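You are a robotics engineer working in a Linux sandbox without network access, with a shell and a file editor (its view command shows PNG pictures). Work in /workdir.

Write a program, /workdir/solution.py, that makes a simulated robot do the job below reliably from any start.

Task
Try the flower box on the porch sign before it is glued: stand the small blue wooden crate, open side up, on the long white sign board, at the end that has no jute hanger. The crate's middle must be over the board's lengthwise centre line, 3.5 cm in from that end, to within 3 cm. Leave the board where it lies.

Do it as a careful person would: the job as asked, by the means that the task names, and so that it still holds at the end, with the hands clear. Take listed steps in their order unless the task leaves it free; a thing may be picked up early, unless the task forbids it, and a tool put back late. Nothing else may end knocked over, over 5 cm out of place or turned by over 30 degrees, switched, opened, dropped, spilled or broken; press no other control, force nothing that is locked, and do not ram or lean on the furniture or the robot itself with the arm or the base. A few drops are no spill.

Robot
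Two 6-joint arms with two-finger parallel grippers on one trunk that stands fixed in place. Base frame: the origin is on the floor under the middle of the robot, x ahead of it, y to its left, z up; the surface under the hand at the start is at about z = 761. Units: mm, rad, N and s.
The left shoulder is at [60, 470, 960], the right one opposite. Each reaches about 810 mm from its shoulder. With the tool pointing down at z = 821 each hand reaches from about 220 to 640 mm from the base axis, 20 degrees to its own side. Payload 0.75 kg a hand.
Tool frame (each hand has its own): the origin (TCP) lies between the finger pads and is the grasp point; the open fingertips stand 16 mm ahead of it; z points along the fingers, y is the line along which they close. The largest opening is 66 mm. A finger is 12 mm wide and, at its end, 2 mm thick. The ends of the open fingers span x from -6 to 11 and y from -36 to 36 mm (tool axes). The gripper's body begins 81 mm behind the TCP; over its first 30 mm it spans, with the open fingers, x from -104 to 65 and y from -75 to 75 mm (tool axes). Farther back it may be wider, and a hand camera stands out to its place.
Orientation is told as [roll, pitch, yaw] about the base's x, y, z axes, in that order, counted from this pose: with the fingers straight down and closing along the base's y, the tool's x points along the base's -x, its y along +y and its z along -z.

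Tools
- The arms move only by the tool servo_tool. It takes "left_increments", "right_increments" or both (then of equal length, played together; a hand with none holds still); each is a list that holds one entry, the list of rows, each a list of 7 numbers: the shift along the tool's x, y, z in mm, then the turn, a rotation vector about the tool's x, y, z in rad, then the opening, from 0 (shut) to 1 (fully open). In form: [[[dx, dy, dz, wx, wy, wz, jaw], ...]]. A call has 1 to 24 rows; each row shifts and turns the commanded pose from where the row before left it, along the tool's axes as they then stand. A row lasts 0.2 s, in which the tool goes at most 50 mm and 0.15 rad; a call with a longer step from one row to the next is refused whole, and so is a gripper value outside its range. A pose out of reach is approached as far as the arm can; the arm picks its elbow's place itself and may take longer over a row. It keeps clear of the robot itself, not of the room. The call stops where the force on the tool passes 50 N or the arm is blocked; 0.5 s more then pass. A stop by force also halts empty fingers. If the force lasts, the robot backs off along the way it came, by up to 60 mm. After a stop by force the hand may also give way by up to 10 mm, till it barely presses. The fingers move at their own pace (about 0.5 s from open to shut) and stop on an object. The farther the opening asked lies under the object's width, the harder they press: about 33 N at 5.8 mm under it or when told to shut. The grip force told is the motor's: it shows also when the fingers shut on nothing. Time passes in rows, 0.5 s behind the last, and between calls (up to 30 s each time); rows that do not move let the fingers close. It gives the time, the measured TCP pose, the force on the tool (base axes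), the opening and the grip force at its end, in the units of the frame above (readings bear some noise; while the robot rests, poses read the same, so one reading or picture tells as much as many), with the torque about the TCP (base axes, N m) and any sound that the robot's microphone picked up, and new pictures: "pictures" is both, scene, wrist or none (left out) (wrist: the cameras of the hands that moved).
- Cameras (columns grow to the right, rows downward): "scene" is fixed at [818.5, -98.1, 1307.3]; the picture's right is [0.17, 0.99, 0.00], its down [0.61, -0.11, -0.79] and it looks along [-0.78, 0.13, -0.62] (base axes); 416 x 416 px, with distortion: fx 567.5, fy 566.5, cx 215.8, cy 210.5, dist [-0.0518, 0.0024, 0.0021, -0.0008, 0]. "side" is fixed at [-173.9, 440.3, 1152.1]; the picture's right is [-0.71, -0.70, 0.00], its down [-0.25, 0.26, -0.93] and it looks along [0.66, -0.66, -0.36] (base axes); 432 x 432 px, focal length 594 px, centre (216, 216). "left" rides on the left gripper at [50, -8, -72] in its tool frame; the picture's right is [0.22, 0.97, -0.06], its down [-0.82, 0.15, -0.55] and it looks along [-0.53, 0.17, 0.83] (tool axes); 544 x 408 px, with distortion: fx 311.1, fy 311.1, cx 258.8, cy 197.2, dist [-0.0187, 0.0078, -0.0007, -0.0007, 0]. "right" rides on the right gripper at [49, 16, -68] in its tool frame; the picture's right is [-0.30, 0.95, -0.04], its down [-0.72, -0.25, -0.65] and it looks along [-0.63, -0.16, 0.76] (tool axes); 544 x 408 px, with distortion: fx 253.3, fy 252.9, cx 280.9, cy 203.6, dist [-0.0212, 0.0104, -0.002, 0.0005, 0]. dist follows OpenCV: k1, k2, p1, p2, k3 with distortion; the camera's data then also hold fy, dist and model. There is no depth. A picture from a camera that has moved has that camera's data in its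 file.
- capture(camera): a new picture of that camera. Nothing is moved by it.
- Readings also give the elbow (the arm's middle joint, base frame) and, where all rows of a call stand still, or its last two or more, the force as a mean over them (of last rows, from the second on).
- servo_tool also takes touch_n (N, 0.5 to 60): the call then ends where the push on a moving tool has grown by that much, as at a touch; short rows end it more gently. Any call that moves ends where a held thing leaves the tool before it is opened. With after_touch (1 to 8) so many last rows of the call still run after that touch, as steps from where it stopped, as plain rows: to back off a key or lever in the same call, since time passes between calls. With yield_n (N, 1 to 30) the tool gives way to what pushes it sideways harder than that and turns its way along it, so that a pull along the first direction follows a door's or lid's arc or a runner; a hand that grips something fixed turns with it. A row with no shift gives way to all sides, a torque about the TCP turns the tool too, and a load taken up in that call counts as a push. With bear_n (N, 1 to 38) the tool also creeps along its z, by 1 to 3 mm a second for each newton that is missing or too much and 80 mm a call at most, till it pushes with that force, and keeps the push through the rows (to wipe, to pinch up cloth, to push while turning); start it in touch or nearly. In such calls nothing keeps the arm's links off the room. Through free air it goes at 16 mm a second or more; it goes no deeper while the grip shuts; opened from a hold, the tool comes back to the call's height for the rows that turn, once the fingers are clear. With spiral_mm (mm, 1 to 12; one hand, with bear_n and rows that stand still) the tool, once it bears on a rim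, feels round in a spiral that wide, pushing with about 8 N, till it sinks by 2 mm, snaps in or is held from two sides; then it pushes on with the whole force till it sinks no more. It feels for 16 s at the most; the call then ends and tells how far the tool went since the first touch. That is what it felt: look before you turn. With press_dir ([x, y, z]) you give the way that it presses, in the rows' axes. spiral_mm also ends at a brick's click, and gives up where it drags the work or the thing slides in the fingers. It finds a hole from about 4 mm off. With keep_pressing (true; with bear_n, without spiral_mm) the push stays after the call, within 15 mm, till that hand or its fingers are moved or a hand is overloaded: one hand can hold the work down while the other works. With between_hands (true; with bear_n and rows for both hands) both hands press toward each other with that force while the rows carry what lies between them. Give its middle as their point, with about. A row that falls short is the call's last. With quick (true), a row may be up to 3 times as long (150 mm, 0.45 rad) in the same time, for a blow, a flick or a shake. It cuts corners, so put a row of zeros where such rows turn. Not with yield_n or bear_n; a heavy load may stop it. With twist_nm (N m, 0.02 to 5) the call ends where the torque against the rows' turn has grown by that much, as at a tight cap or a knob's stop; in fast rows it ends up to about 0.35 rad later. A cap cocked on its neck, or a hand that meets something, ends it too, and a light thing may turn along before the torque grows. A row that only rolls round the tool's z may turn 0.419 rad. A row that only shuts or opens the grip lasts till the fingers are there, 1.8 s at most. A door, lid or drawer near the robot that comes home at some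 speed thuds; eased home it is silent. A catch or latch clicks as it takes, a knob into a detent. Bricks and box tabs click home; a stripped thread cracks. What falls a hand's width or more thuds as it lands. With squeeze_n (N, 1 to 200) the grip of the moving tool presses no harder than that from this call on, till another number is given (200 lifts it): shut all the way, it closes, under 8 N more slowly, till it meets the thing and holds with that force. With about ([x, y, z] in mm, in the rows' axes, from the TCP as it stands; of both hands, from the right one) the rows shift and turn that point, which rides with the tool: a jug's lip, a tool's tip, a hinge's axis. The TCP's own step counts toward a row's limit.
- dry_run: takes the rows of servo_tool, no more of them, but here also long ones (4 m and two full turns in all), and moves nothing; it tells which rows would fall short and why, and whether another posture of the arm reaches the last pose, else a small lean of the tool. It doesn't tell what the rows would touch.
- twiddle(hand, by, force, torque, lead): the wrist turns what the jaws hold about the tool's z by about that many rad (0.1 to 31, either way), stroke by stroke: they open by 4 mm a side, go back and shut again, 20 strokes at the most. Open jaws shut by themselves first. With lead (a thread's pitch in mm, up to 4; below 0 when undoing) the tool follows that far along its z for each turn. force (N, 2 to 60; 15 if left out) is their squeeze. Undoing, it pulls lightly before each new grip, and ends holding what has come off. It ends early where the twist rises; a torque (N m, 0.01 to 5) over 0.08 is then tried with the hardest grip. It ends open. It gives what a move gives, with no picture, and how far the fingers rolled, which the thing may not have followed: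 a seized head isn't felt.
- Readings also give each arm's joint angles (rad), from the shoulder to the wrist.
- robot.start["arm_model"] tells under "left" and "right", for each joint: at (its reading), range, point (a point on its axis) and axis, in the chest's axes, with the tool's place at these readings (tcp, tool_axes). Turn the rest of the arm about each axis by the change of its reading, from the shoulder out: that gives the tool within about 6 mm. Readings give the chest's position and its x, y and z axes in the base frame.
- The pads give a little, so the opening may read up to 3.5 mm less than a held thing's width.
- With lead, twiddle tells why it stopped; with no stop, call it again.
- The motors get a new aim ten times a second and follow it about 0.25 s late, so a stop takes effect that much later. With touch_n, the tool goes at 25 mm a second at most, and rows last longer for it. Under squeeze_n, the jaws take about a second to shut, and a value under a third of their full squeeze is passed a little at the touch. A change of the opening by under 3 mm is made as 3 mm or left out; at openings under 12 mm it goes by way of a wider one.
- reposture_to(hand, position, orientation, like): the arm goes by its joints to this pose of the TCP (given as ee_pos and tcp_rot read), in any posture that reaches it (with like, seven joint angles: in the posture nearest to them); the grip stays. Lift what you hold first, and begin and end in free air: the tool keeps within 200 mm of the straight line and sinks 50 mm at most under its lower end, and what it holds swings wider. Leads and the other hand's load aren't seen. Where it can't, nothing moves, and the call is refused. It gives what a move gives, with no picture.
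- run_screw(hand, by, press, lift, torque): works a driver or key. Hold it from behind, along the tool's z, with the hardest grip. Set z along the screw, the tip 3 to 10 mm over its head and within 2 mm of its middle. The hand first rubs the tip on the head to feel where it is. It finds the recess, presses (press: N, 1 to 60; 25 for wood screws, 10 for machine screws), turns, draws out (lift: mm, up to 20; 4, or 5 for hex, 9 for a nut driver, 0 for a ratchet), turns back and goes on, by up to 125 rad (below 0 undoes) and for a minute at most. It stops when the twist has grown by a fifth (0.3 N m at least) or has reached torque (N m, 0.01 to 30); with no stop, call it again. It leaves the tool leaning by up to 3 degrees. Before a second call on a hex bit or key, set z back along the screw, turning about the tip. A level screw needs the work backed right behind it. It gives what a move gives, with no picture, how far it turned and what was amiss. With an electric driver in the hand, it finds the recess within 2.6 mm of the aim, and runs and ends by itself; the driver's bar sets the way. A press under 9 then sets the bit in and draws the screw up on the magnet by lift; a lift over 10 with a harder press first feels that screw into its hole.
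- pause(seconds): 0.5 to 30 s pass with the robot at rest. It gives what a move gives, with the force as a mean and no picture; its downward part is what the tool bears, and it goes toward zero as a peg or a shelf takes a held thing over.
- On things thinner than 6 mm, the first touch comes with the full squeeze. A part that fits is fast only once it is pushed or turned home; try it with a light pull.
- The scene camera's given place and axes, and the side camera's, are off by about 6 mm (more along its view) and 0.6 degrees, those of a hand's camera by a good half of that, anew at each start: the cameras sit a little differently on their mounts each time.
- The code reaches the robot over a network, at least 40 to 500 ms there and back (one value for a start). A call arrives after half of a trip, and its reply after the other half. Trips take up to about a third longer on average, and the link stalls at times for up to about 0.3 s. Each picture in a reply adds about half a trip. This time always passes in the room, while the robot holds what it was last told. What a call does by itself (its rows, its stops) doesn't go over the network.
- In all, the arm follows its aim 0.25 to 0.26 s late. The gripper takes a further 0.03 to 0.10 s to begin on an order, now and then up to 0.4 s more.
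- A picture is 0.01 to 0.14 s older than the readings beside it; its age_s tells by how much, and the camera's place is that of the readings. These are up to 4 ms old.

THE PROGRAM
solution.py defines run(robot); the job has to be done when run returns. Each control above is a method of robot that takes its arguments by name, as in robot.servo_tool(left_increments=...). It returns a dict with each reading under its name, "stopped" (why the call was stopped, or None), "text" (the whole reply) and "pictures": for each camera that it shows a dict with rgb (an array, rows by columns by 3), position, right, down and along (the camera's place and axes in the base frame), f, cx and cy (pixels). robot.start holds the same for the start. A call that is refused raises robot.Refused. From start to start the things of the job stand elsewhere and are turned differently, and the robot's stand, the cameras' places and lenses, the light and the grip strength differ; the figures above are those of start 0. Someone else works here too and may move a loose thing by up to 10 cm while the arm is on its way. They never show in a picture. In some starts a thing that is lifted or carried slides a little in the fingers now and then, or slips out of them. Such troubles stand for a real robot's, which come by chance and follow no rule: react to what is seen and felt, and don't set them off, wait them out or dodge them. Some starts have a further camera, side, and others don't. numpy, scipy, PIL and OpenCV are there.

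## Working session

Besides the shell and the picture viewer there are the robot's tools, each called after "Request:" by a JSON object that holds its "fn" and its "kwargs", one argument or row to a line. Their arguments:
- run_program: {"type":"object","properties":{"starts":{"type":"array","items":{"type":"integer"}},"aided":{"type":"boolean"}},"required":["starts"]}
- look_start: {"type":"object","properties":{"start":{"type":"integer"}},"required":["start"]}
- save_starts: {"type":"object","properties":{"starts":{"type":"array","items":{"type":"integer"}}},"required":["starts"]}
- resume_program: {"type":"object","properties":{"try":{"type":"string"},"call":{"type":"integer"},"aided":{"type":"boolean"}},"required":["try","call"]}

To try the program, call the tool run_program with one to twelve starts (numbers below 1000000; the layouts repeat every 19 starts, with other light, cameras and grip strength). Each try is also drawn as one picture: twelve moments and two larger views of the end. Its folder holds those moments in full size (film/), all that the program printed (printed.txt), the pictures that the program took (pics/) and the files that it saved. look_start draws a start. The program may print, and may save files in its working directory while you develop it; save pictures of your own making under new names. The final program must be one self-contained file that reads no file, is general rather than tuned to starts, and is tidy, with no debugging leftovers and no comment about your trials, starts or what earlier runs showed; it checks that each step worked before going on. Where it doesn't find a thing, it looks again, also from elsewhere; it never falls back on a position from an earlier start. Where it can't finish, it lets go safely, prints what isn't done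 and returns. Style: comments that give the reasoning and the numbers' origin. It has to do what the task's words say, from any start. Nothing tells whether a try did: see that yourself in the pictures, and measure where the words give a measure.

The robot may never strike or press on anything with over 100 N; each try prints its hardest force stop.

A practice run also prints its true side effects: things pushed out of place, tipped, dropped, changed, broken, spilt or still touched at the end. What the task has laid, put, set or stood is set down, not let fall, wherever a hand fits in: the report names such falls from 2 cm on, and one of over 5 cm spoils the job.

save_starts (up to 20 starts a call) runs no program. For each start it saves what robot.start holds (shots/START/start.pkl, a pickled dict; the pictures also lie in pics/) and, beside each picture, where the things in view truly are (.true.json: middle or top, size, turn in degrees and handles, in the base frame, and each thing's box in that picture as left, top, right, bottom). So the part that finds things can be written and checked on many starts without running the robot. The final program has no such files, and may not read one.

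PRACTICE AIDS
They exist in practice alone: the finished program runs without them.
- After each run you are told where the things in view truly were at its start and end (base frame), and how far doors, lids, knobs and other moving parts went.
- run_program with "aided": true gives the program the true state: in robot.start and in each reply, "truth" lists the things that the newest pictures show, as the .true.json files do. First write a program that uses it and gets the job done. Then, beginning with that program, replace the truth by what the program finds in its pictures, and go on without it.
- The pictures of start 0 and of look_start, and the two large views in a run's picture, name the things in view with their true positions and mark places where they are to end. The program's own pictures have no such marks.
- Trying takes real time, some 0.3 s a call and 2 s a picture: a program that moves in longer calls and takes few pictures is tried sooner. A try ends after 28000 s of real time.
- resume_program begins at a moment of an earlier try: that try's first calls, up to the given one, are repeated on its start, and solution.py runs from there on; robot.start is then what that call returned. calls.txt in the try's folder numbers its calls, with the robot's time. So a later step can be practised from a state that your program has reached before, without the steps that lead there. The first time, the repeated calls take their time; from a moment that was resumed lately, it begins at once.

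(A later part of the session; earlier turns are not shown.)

View /workdir/m_scene.png

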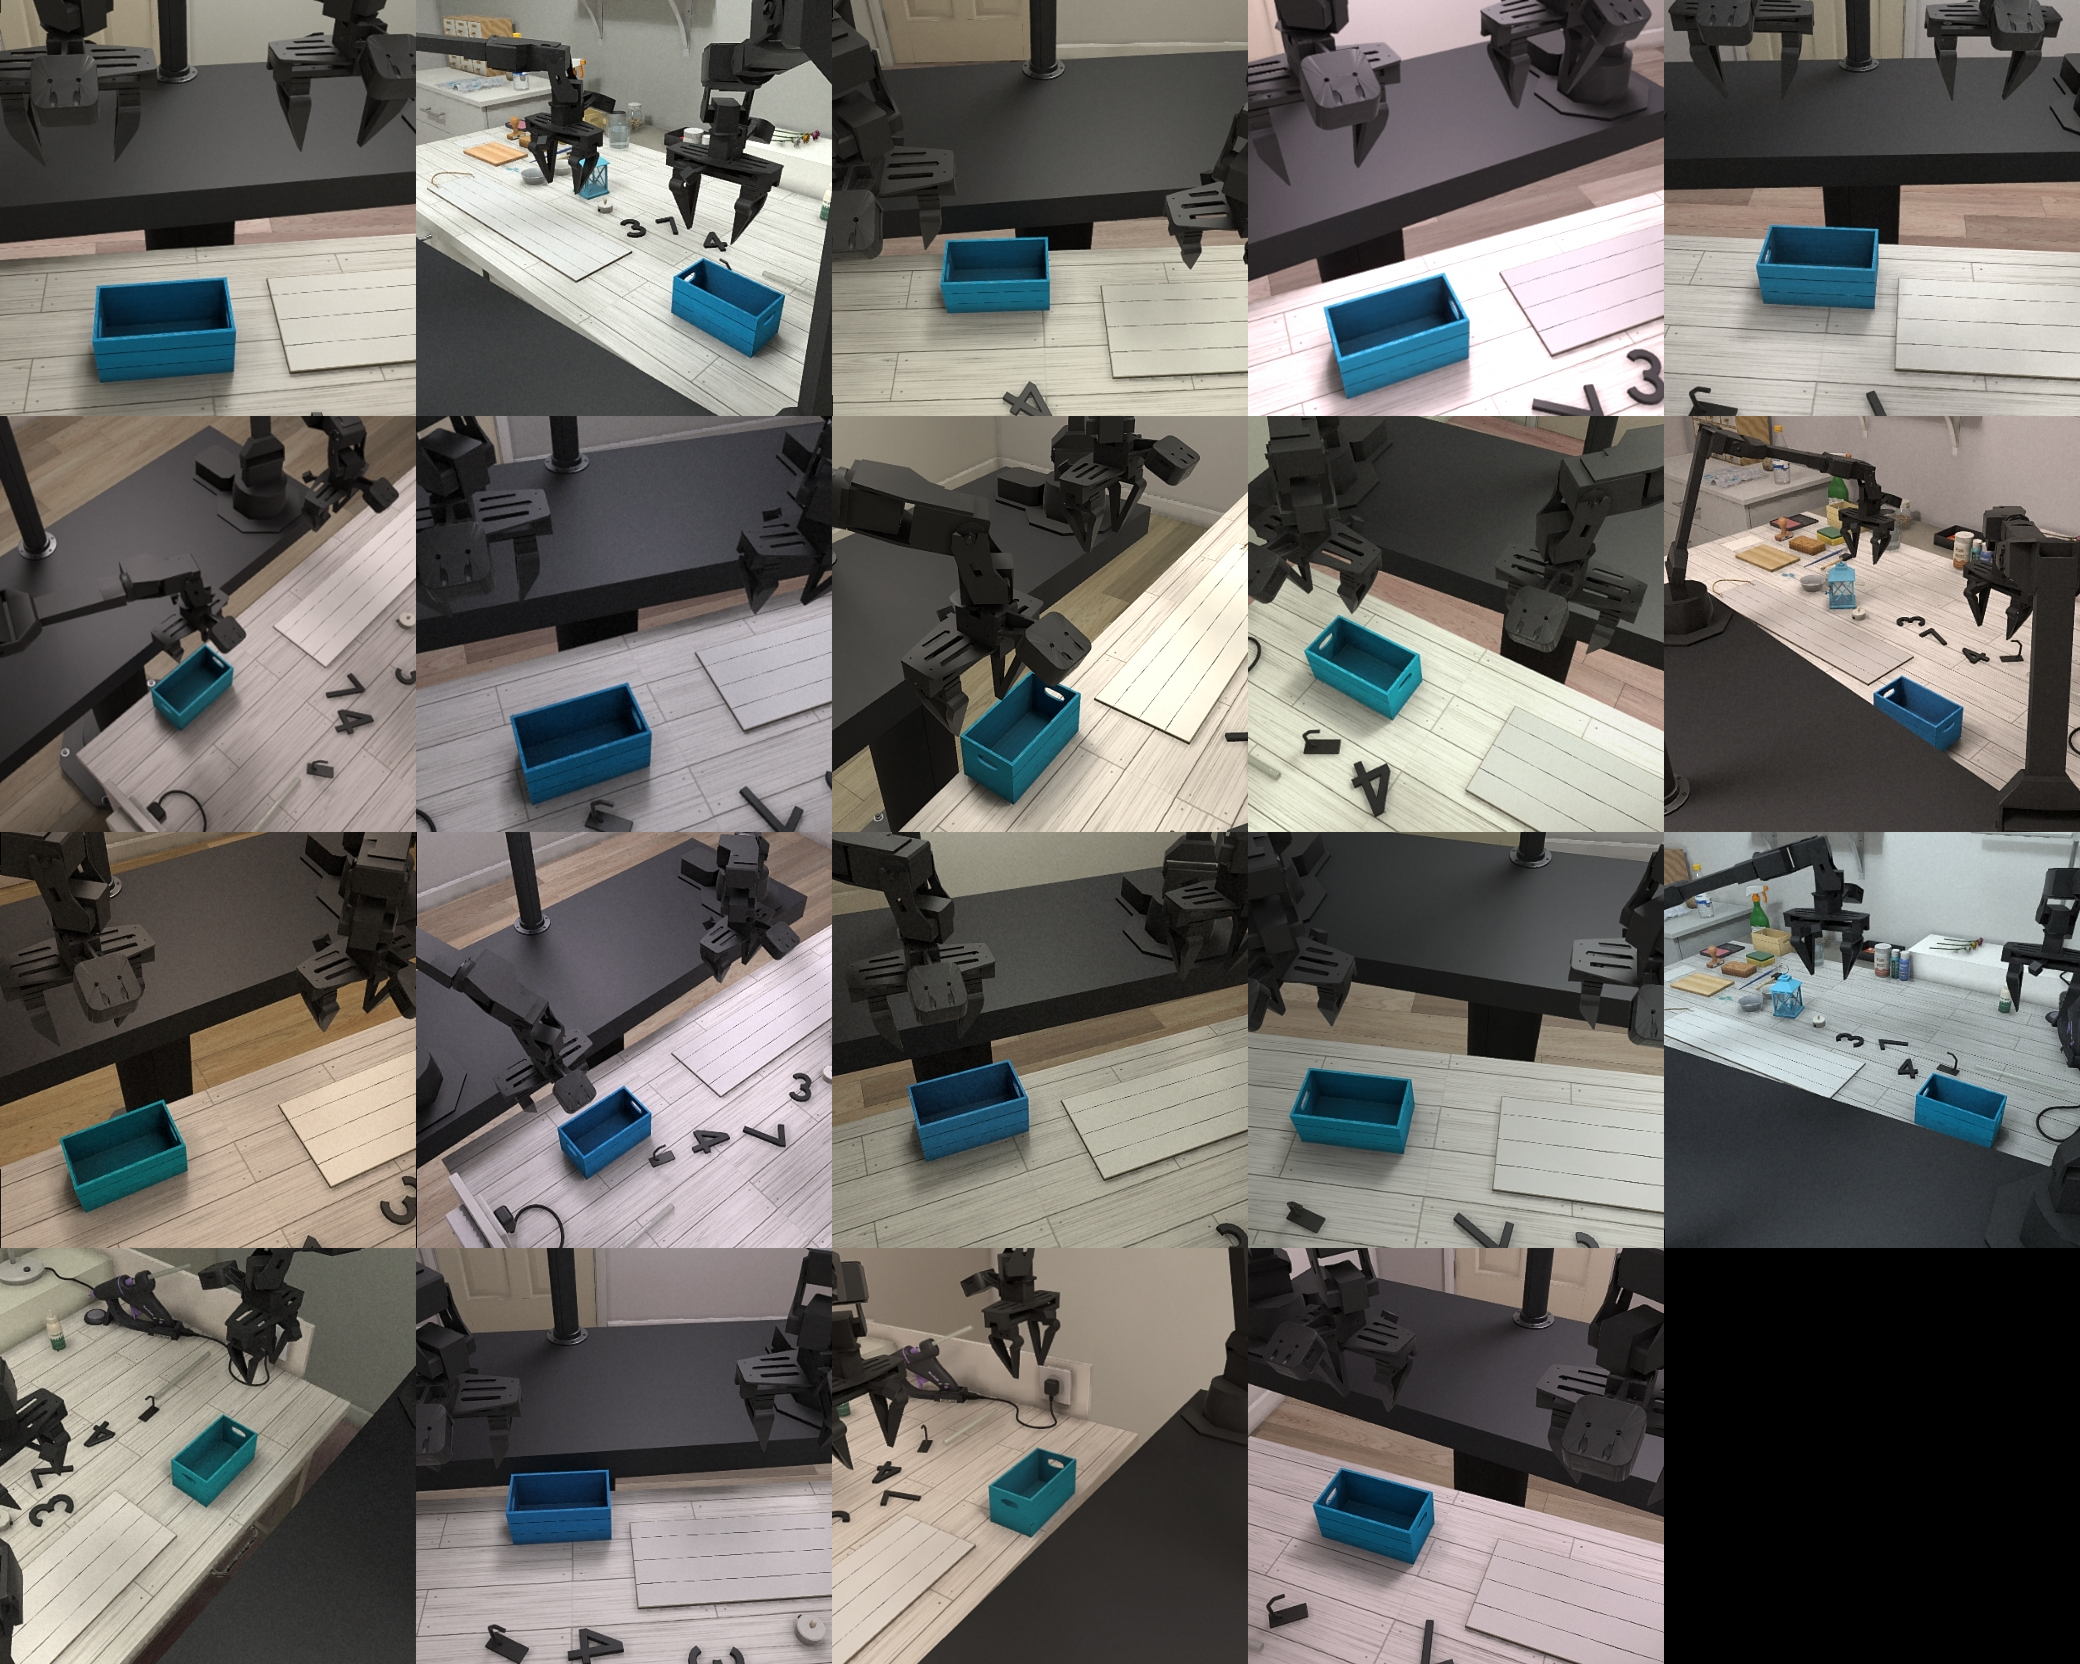

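View /workdir/m_left.png

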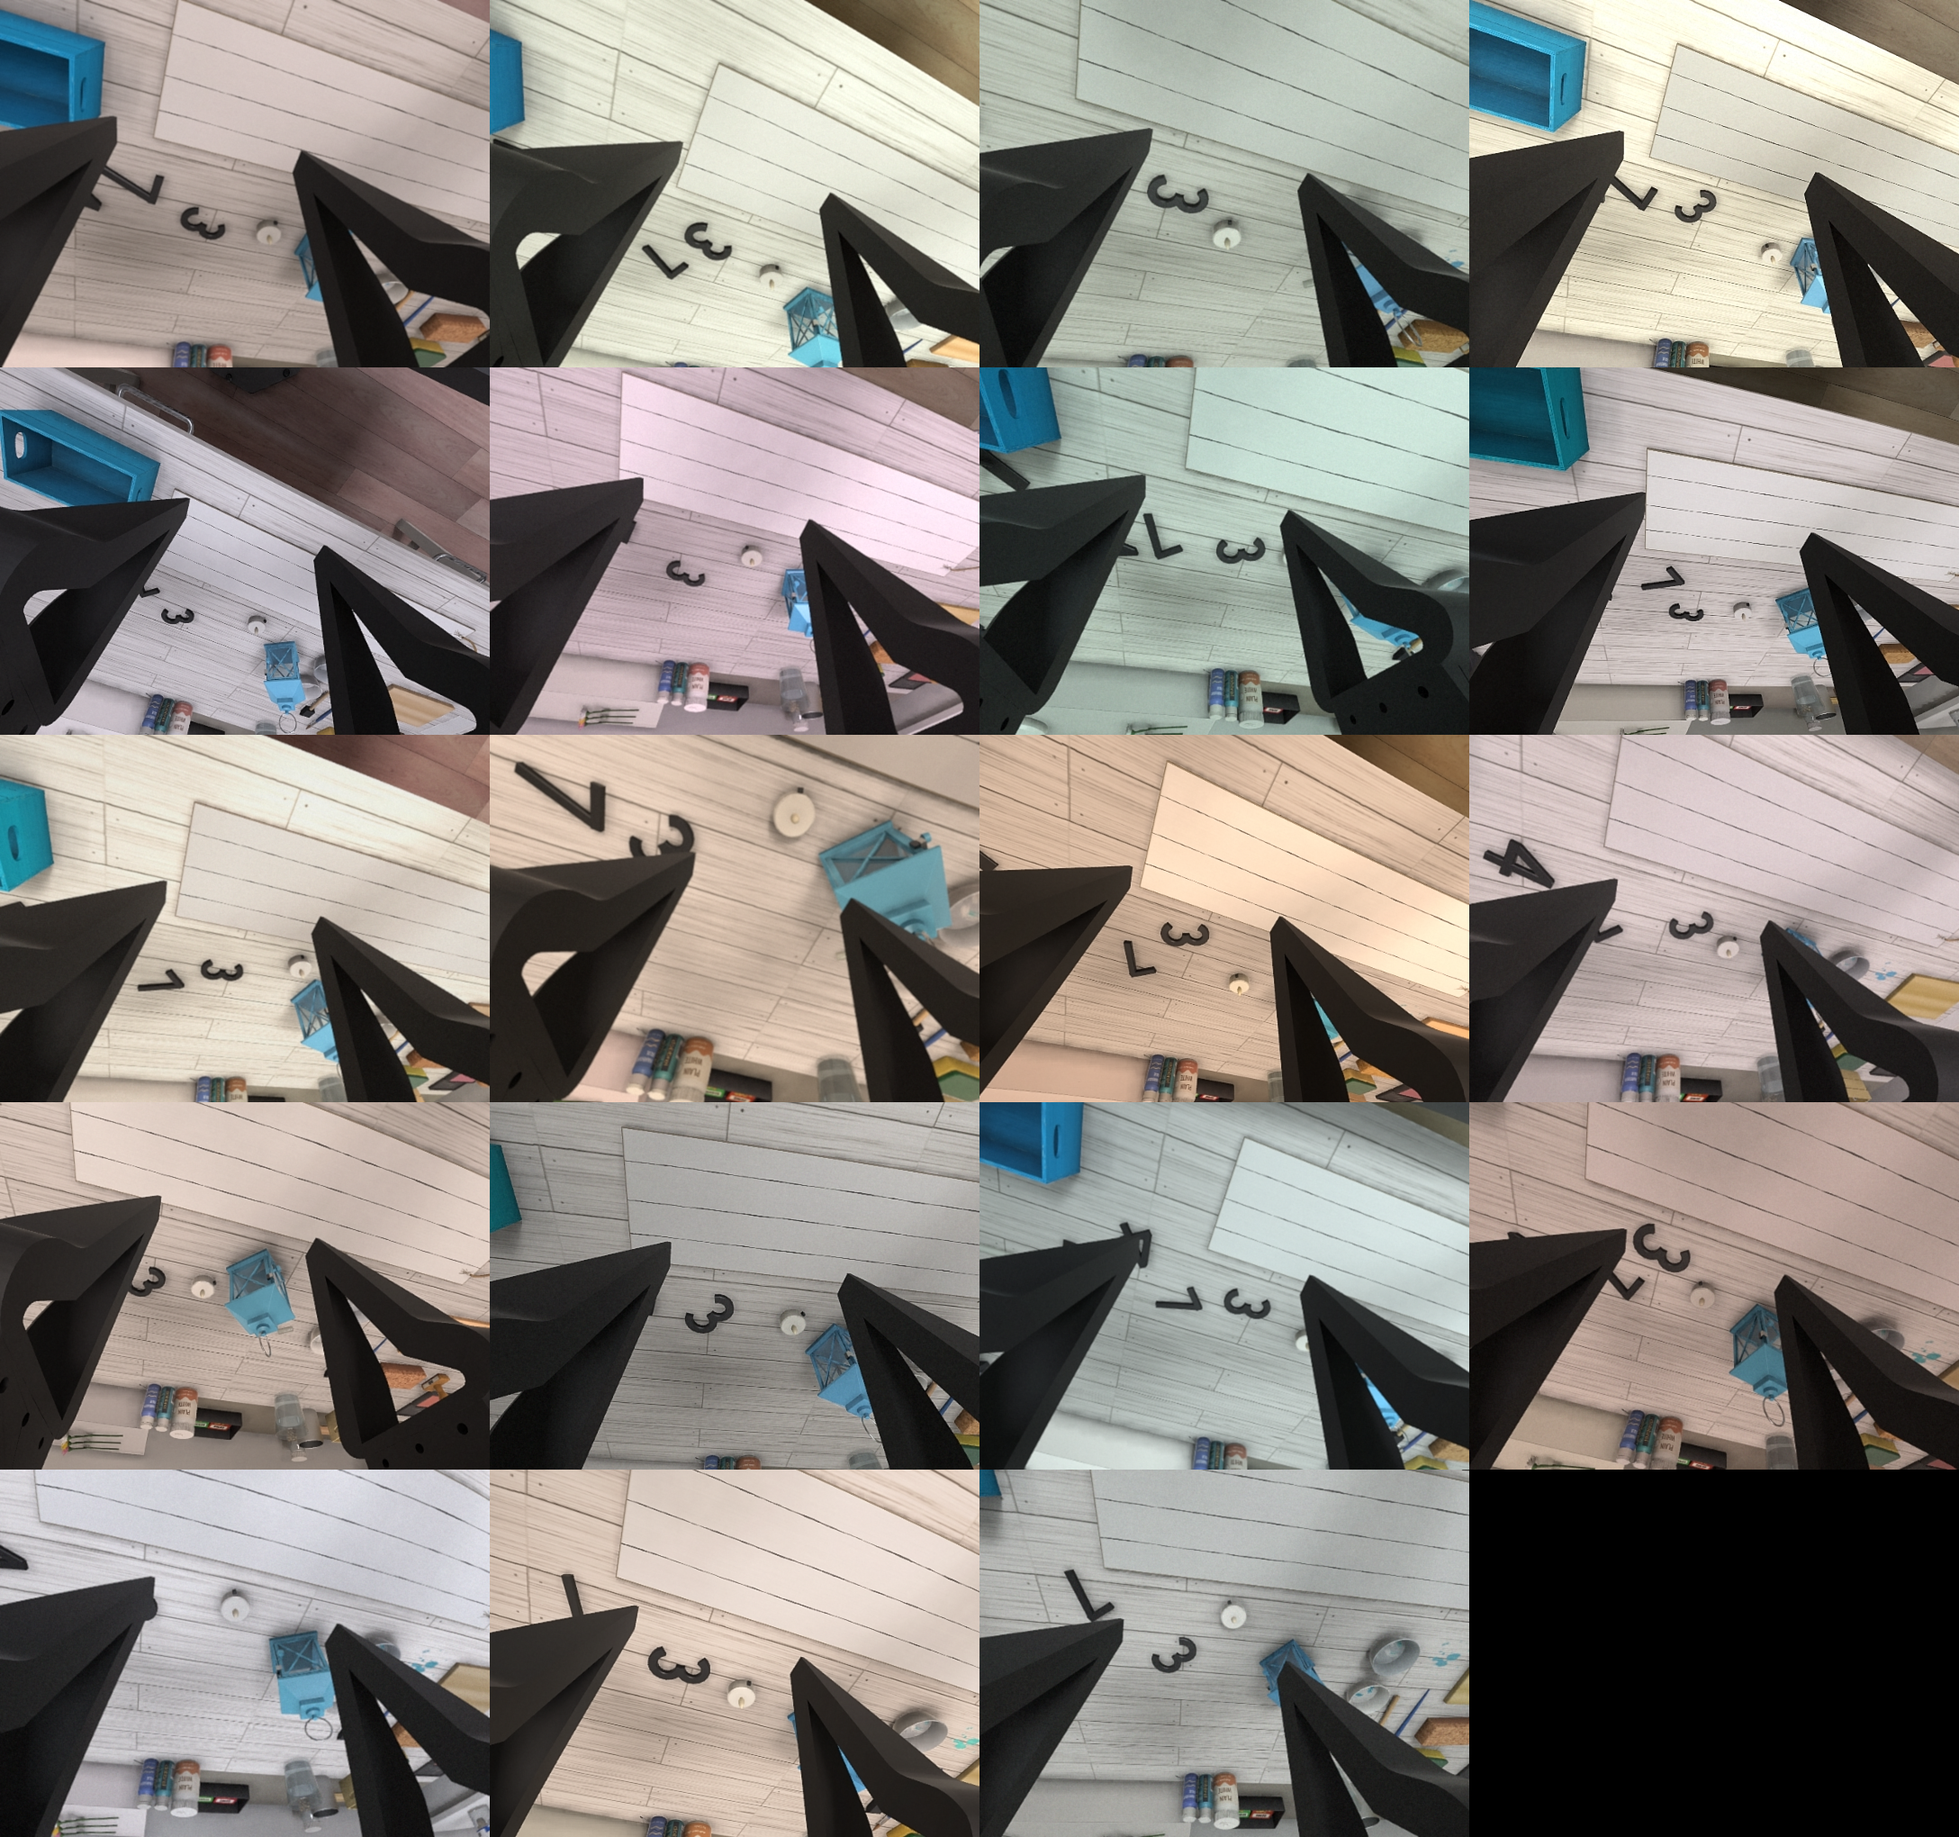

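View /workdir/m_right.png

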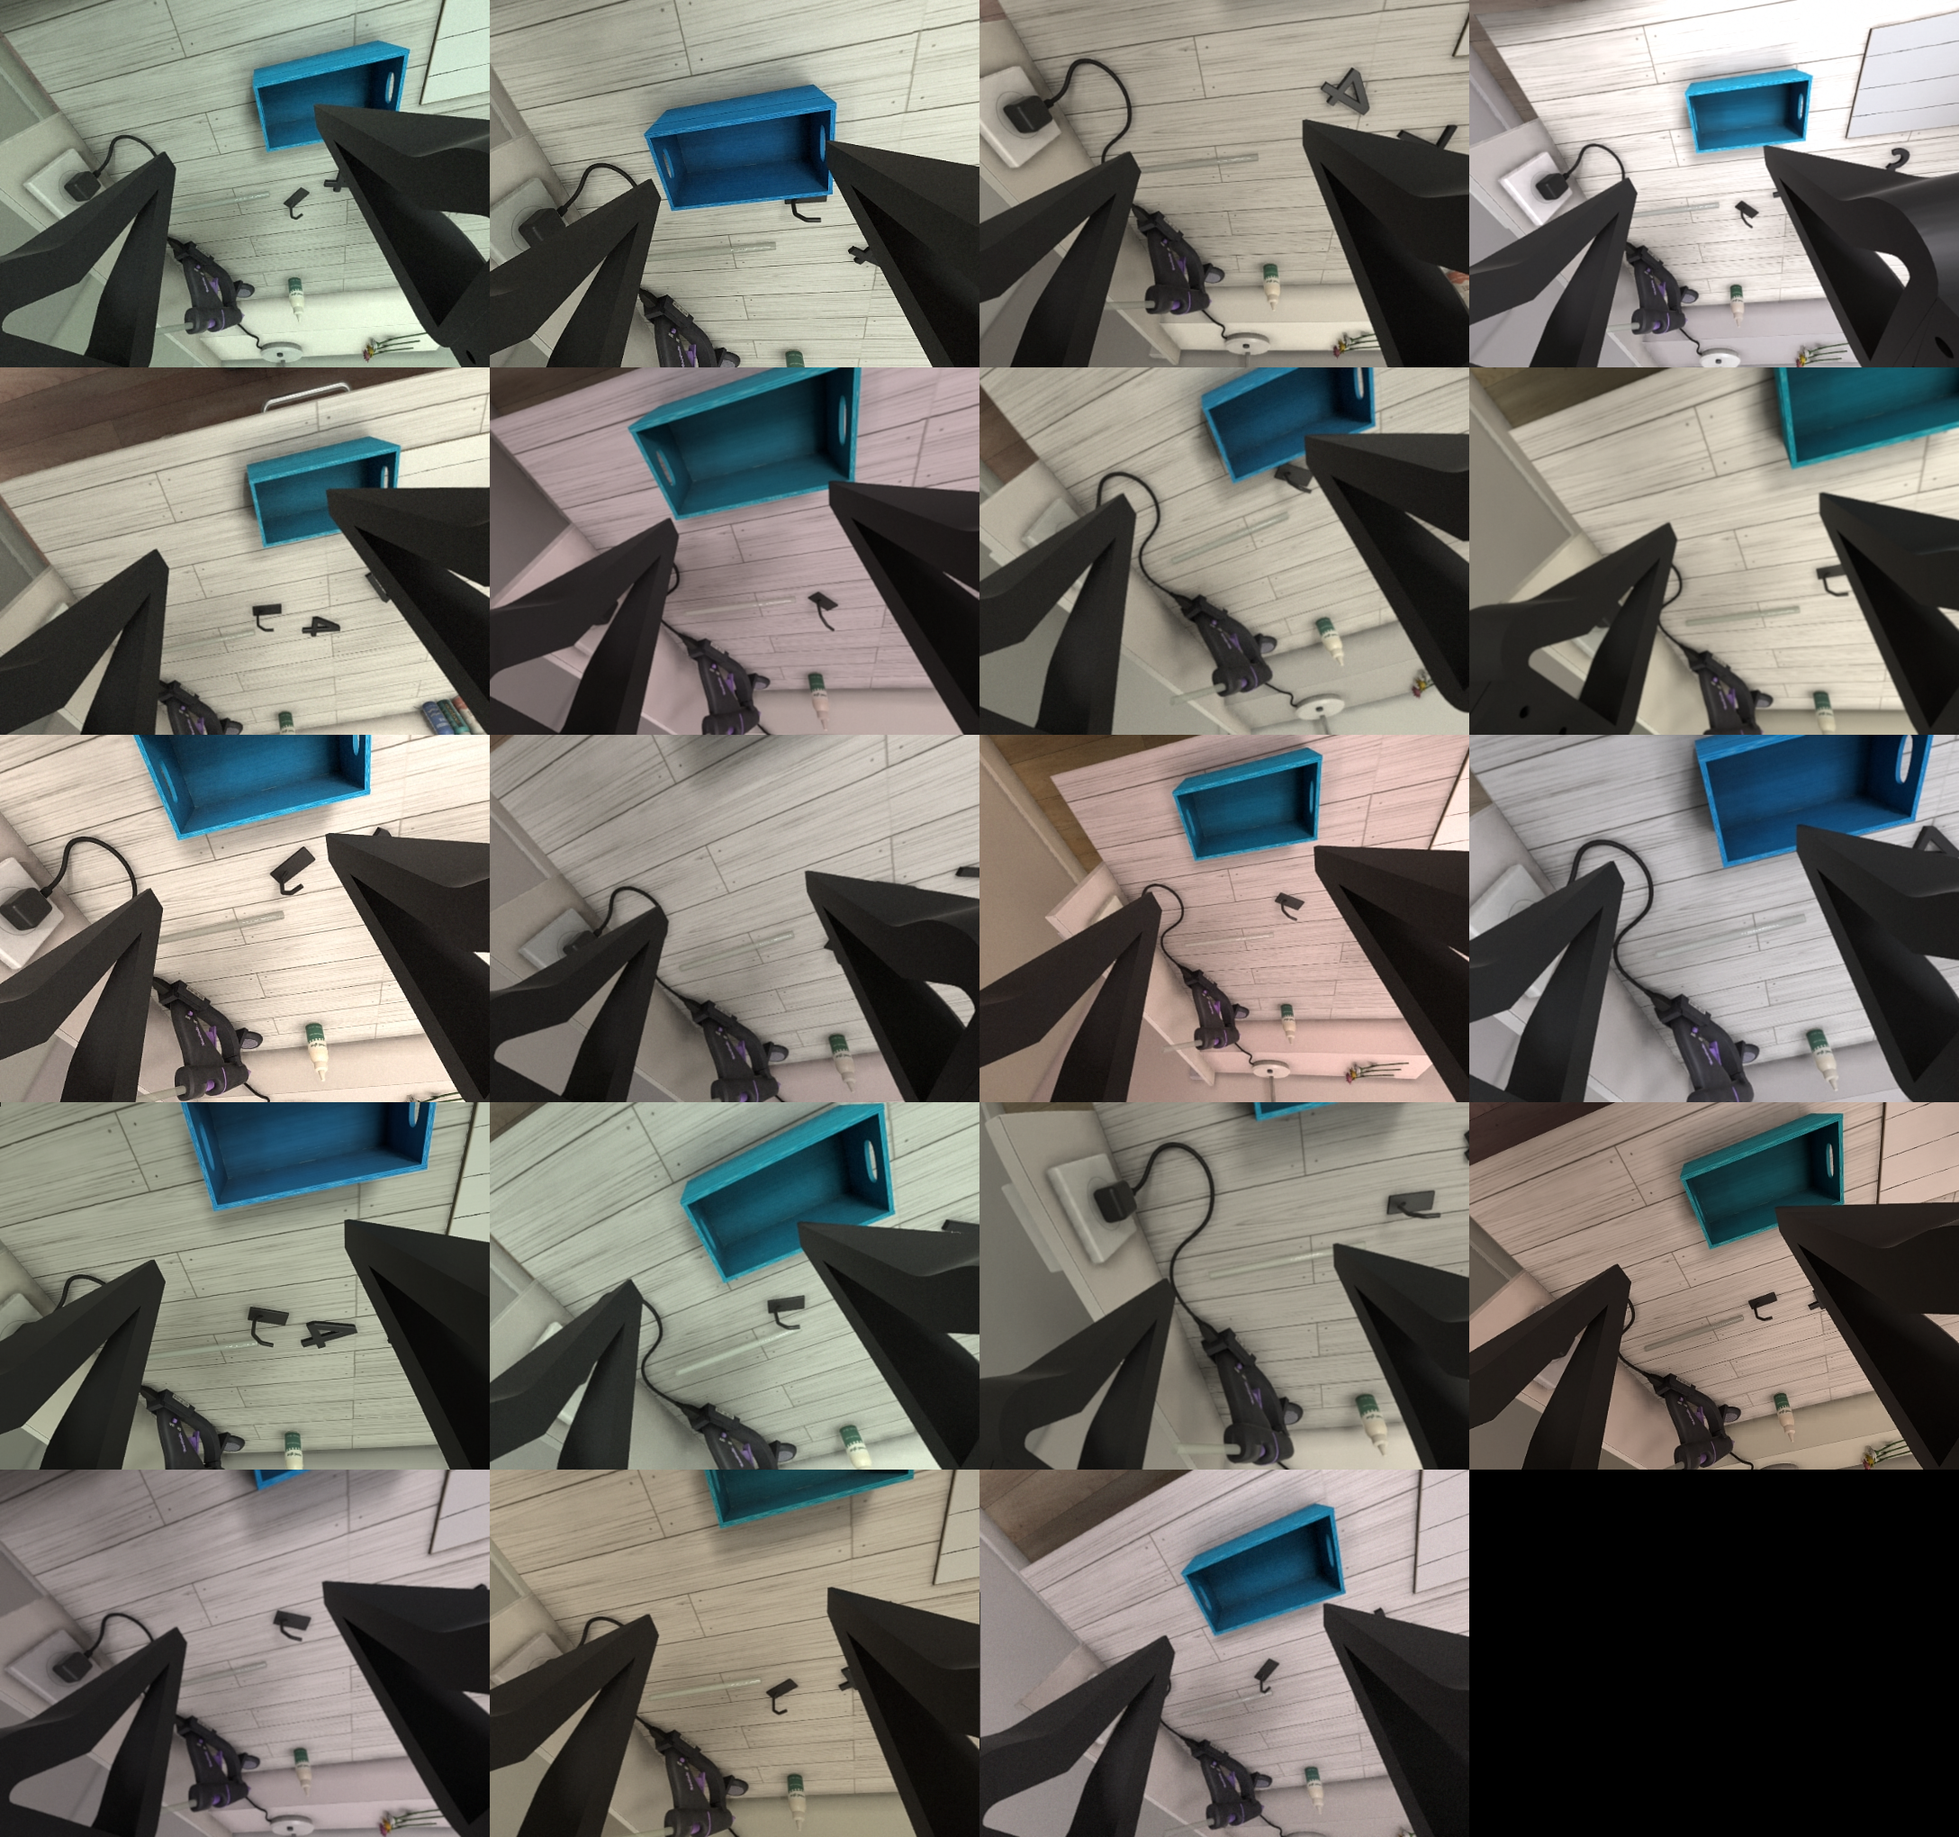

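View /workdir/m_side.png

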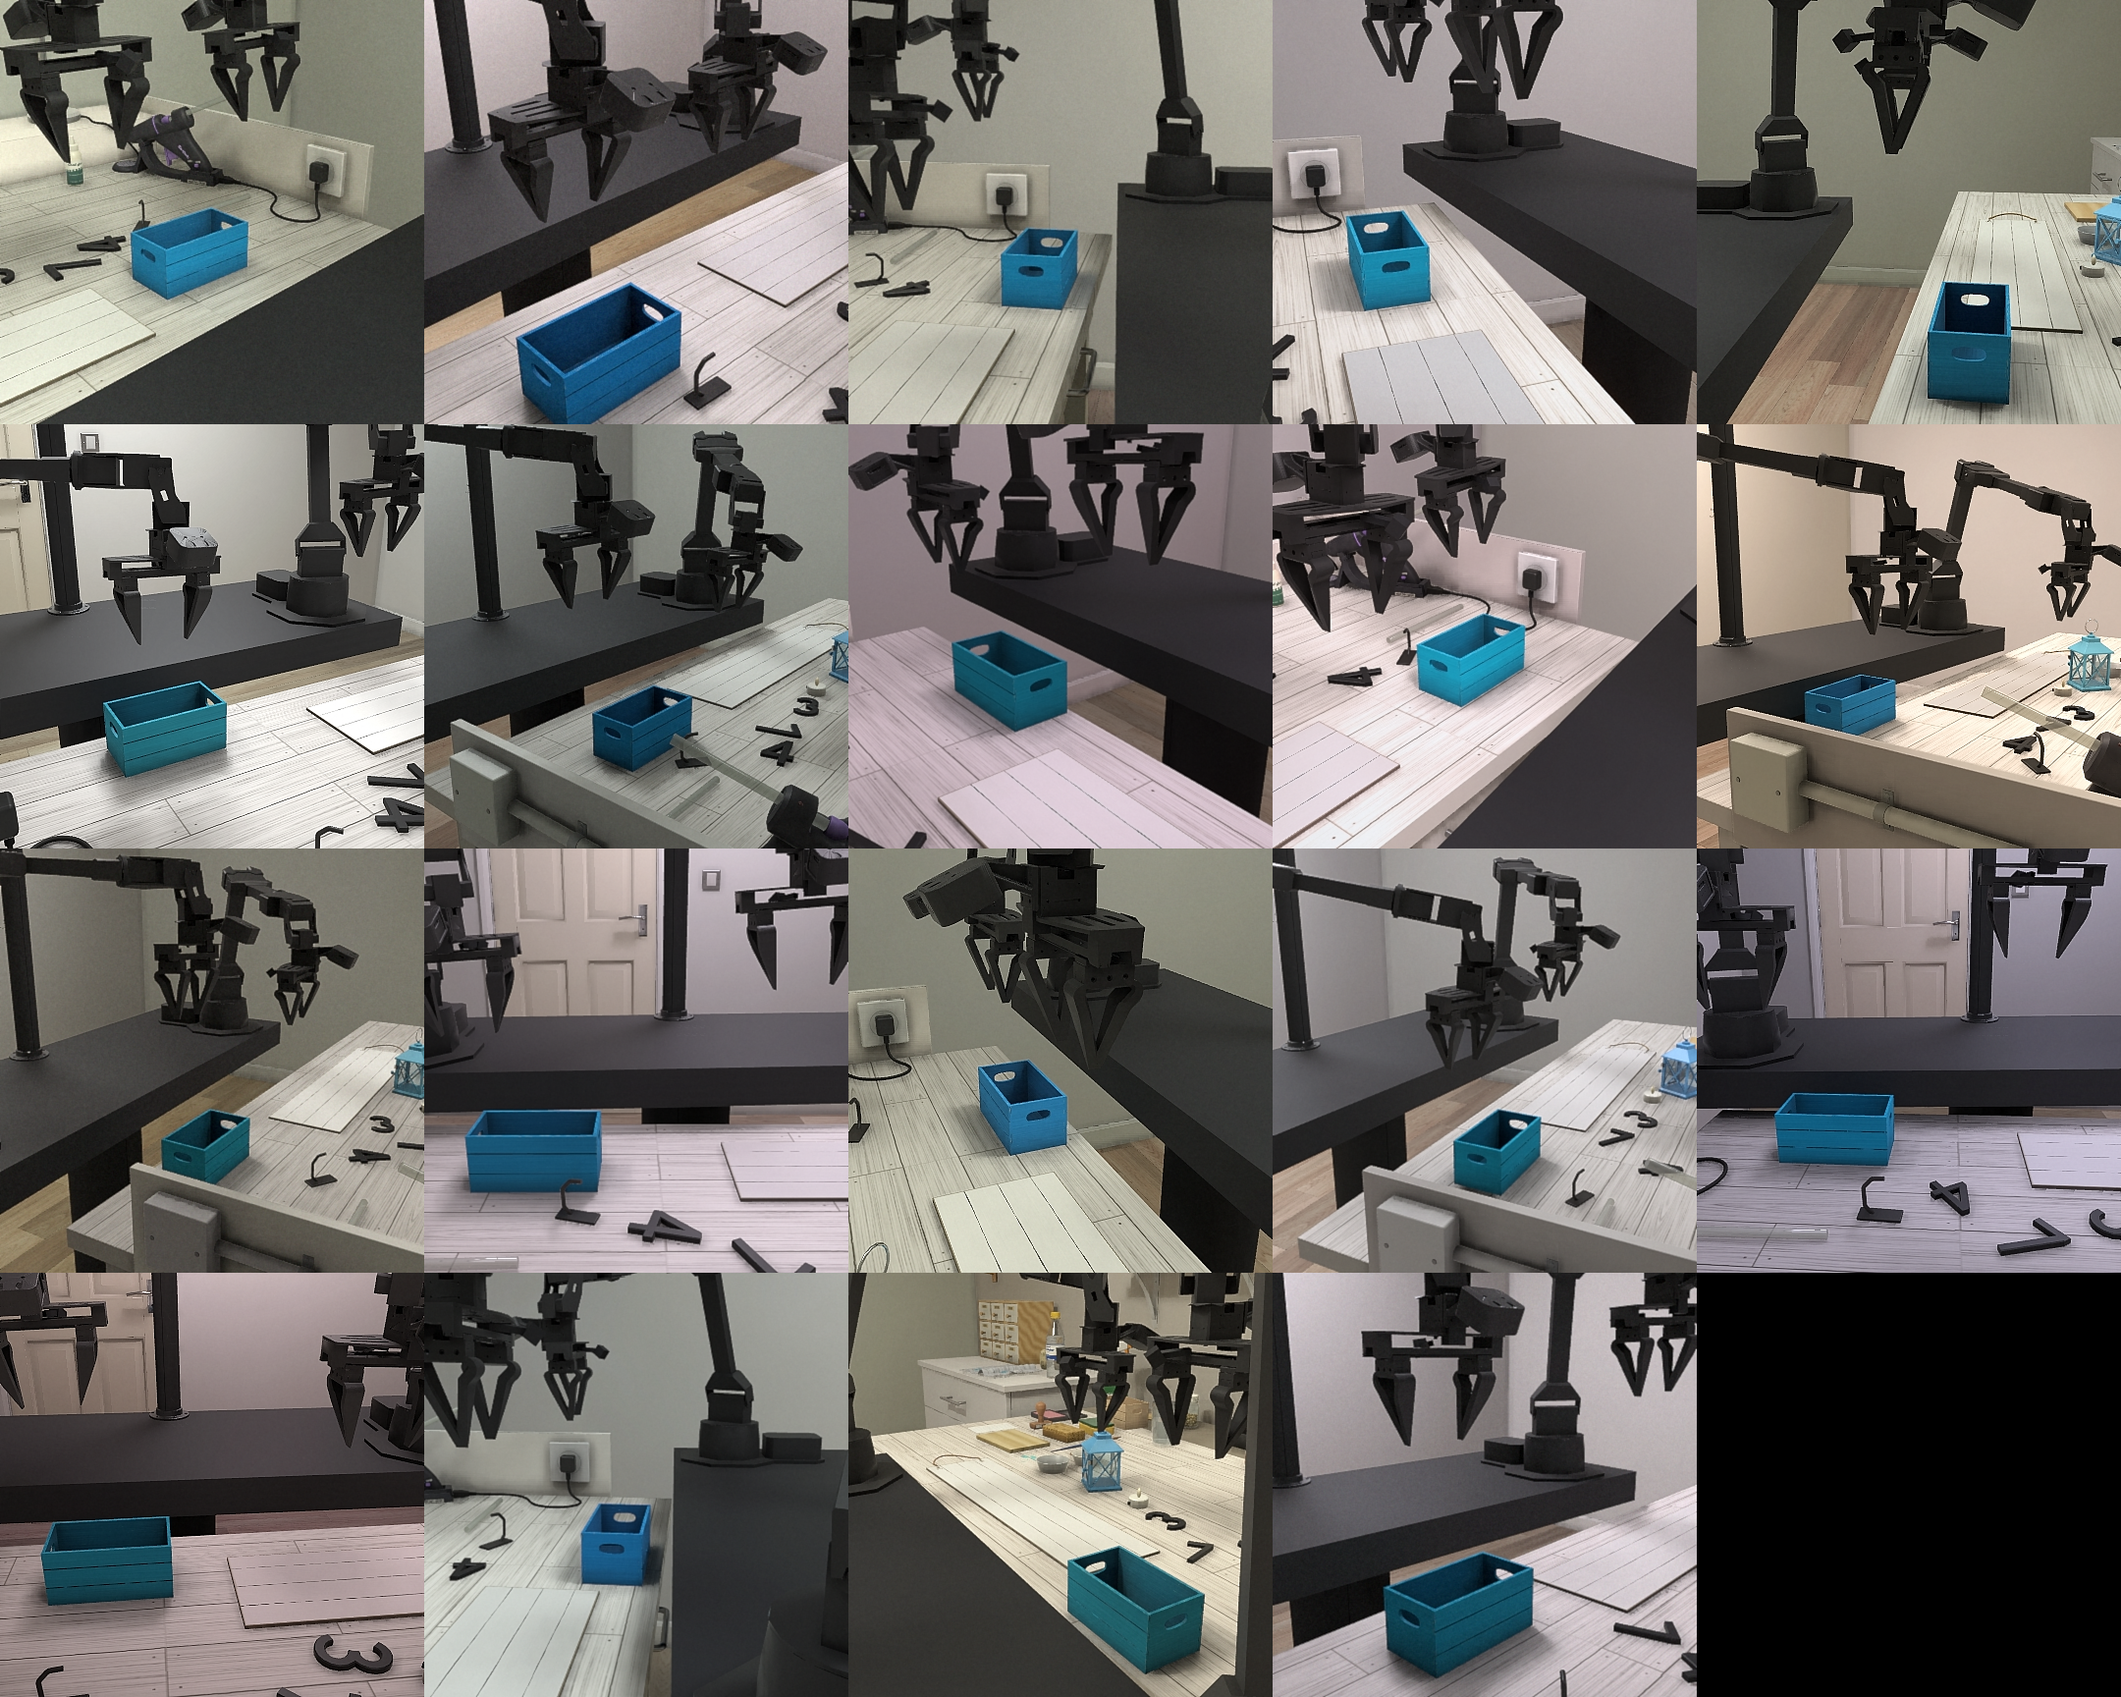

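Request:
{"fn": "save_starts", "kwargs": {
  "starts": [19,20,21,22,23,24,25,26,27,28,29,30,31,32,33,34,35,36,37,38]
}}

```text
shots/19: start.pkl, pics/000_scene.true.json, pics/000_right.true.json, pics/000_left.true.json, pics/000_side.true.json
shots/20: start.pkl, pics/000_scene.true.json, pics/000_right.true.json, pics/000_left.true.json, pics/000_side.true.json
shots/21: start.pkl, pics/000_scene.true.json, pics/000_right.true.json, pics/000_left.true.json, pics/000_side.true.json
shots/22: start.pkl, pics/000_scene.true.json, pics/000_right.true.json, pics/000_left.true.json, pics/000_side.true.json
shots/23: start.pkl, pics/000_scene.true.json, pics/000_right.true.json, pics/000_left.true.json, pics/000_side.true.json
shots/24: start.pkl, pics/000_scene.true.json, pics/000_right.true.json, pics/000_left.true.json, pics/000_side.true.json
shots/25: start.pkl, pics/000_scene.true.json, pics/000_right.true.json, pics/000_left.true.json, pics/000_side.true.json
shots/26: start.pkl, pics/000_scene.true.json, pics/000_right.true.json, pics/000_left.true.json, pics/000_side.true.json
shots/27: start.pkl, pics/000_scene.true.json, pics/000_right.true.json, pics/000_left.true.json, pics/000_side.true.json
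shots/28: start.pkl, pics/000_scene.true.json, pics/000_right.true.json, pics/000_left.true.json, pics/000_side.true.json
shots/29: start.pkl, pics/000_scene.true.json, pics/000_right.true.json, pics/000_left.true.json, pics/000_side.true.json
shots/30: start.pkl, pics/000_scene.true.json, pics/000_right.true.json, pics/000_left.true.json, pics/000_side.true.json
shots/31: start.pkl, pics/000_scene.true.json, pics/000_right.true.json, pics/000_left.true.json, pics/000_side.true.json
shots/32: start.pkl, pics/000_scene.true.json, pics/000_right.true.json, pics/000_left.true.json, pics/000_side.true.json
shots/33: start.pkl, pics/000_scene.true.json, pics/000_right.true.json, pics/000_left.true.json, pics/000_side.true.json
shots/34: start.pkl, pics/000_scene.true.json, pics/000_right.true.json, pics/000_left.true.json, pics/000_side.true.json
shots/35: start.pkl, pics/000_scene.true.json, pics/000_right.true.json, pics/000_left.true.json, pics/000_side.true.json
shots/36: start.pkl, pics/000_scene.true.json, pics/000_right.true.json, pics/000_left.true.json, pics/000_side.true.json
shots/37: start.pkl, pics/000_scene.true.json, pics/000_right.true.json, pics/000_left.true.json, pics/000_side.true.json
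shots/38: start.pkl, pics/000_scene.true.json, pics/000_right.true.json, pics/000_left.true.json, pics/000_side.true.json
```

Request:
{"fn": "save_starts", "kwargs": {
  "starts": [1001,1002,1003,1004,1005,1006,1007,1008,1009,1010,1011,1012,1013,1014,1015,1016,1017,1018,1019,1020]
}}

```text
shots/1001: start.pkl, pics/000_scene.true.json, pics/000_right.true.json, pics/000_left.true.json, pics/000_side.true.json
shots/1002: start.pkl, pics/000_scene.true.json, pics/000_right.true.json, pics/000_left.true.json, pics/000_side.true.json
shots/1003: start.pkl, pics/000_scene.true.json, pics/000_right.true.json, pics/000_left.true.json, pics/000_side.true.json
shots/1004: start.pkl, pics/000_scene.true.json, pics/000_right.true.json, pics/000_left.true.json, pics/000_side.true.json
shots/1005: start.pkl, pics/000_scene.true.json, pics/000_right.true.json, pics/000_left.true.json, pics/000_side.true.json
shots/1006: start.pkl, pics/000_scene.true.json, pics/000_right.true.json, pics/000_left.true.json, pics/000_side.true.json
shots/1007: start.pkl, pics/000_scene.true.json, pics/000_right.true.json, pics/000_left.true.json, pics/000_side.true.json
shots/1008: start.pkl, pics/000_scene.true.json, pics/000_right.true.json, pics/000_left.true.json, pics/000_side.true.json
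shots/1009: start.pkl, pics/000_scene.true.json, pics/000_right.true.json, pics/000_left.true.json, pics/000_side.true.json
shots/1010: start.pkl, pics/000_scene.true.json, pics/000_right.true.json, pics/000_left.true.json, pics/000_side.true.json
shots/1011: start.pkl, pics/000_scene.true.json, pics/000_right.true.json, pics/000_left.true.json, pics/000_side.true.json
shots/1012: start.pkl, pics/000_scene.true.json, pics/000_right.true.json, pics/000_left.true.json, pics/000_side.true.json
shots/1013: start.pkl, pics/000_scene.true.json, pics/000_right.true.json, pics/000_left.true.json, pics/000_side.true.json
shots/1014: start.pkl, pics/000_scene.true.json, pics/000_right.true.json, pics/000_left.true.json, pics/000_side.true.json
shots/1015: start.pkl, pics/000_scene.true.json, pics/000_right.true.json, pics/000_left.true.json, pics/000_side.true.json
shots/1016: start.pkl, pics/000_scene.true.json, pics/000_right.true.json, pics/000_left.true.json, pics/000_side.true.json
shots/1017: start.pkl, pics/000_scene.true.json, pics/000_right.true.json, pics/000_left.true.json, pics/000_side.true.json
shots/1018: start.pkl, pics/000_scene.true.json, pics/000_right.true.json, pics/000_left.true.json, pics/000_side.true.json
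shots/1019: start.pkl, pics/000_scene.true.json, pics/000_right.true.json, pics/000_left.true.json, pics/000_side.true.json
shots/1020: start.pkl, pics/000_scene.true.json, pics/000_right.true.json, pics/000_left.true.json, pics/000_side.true.json
```

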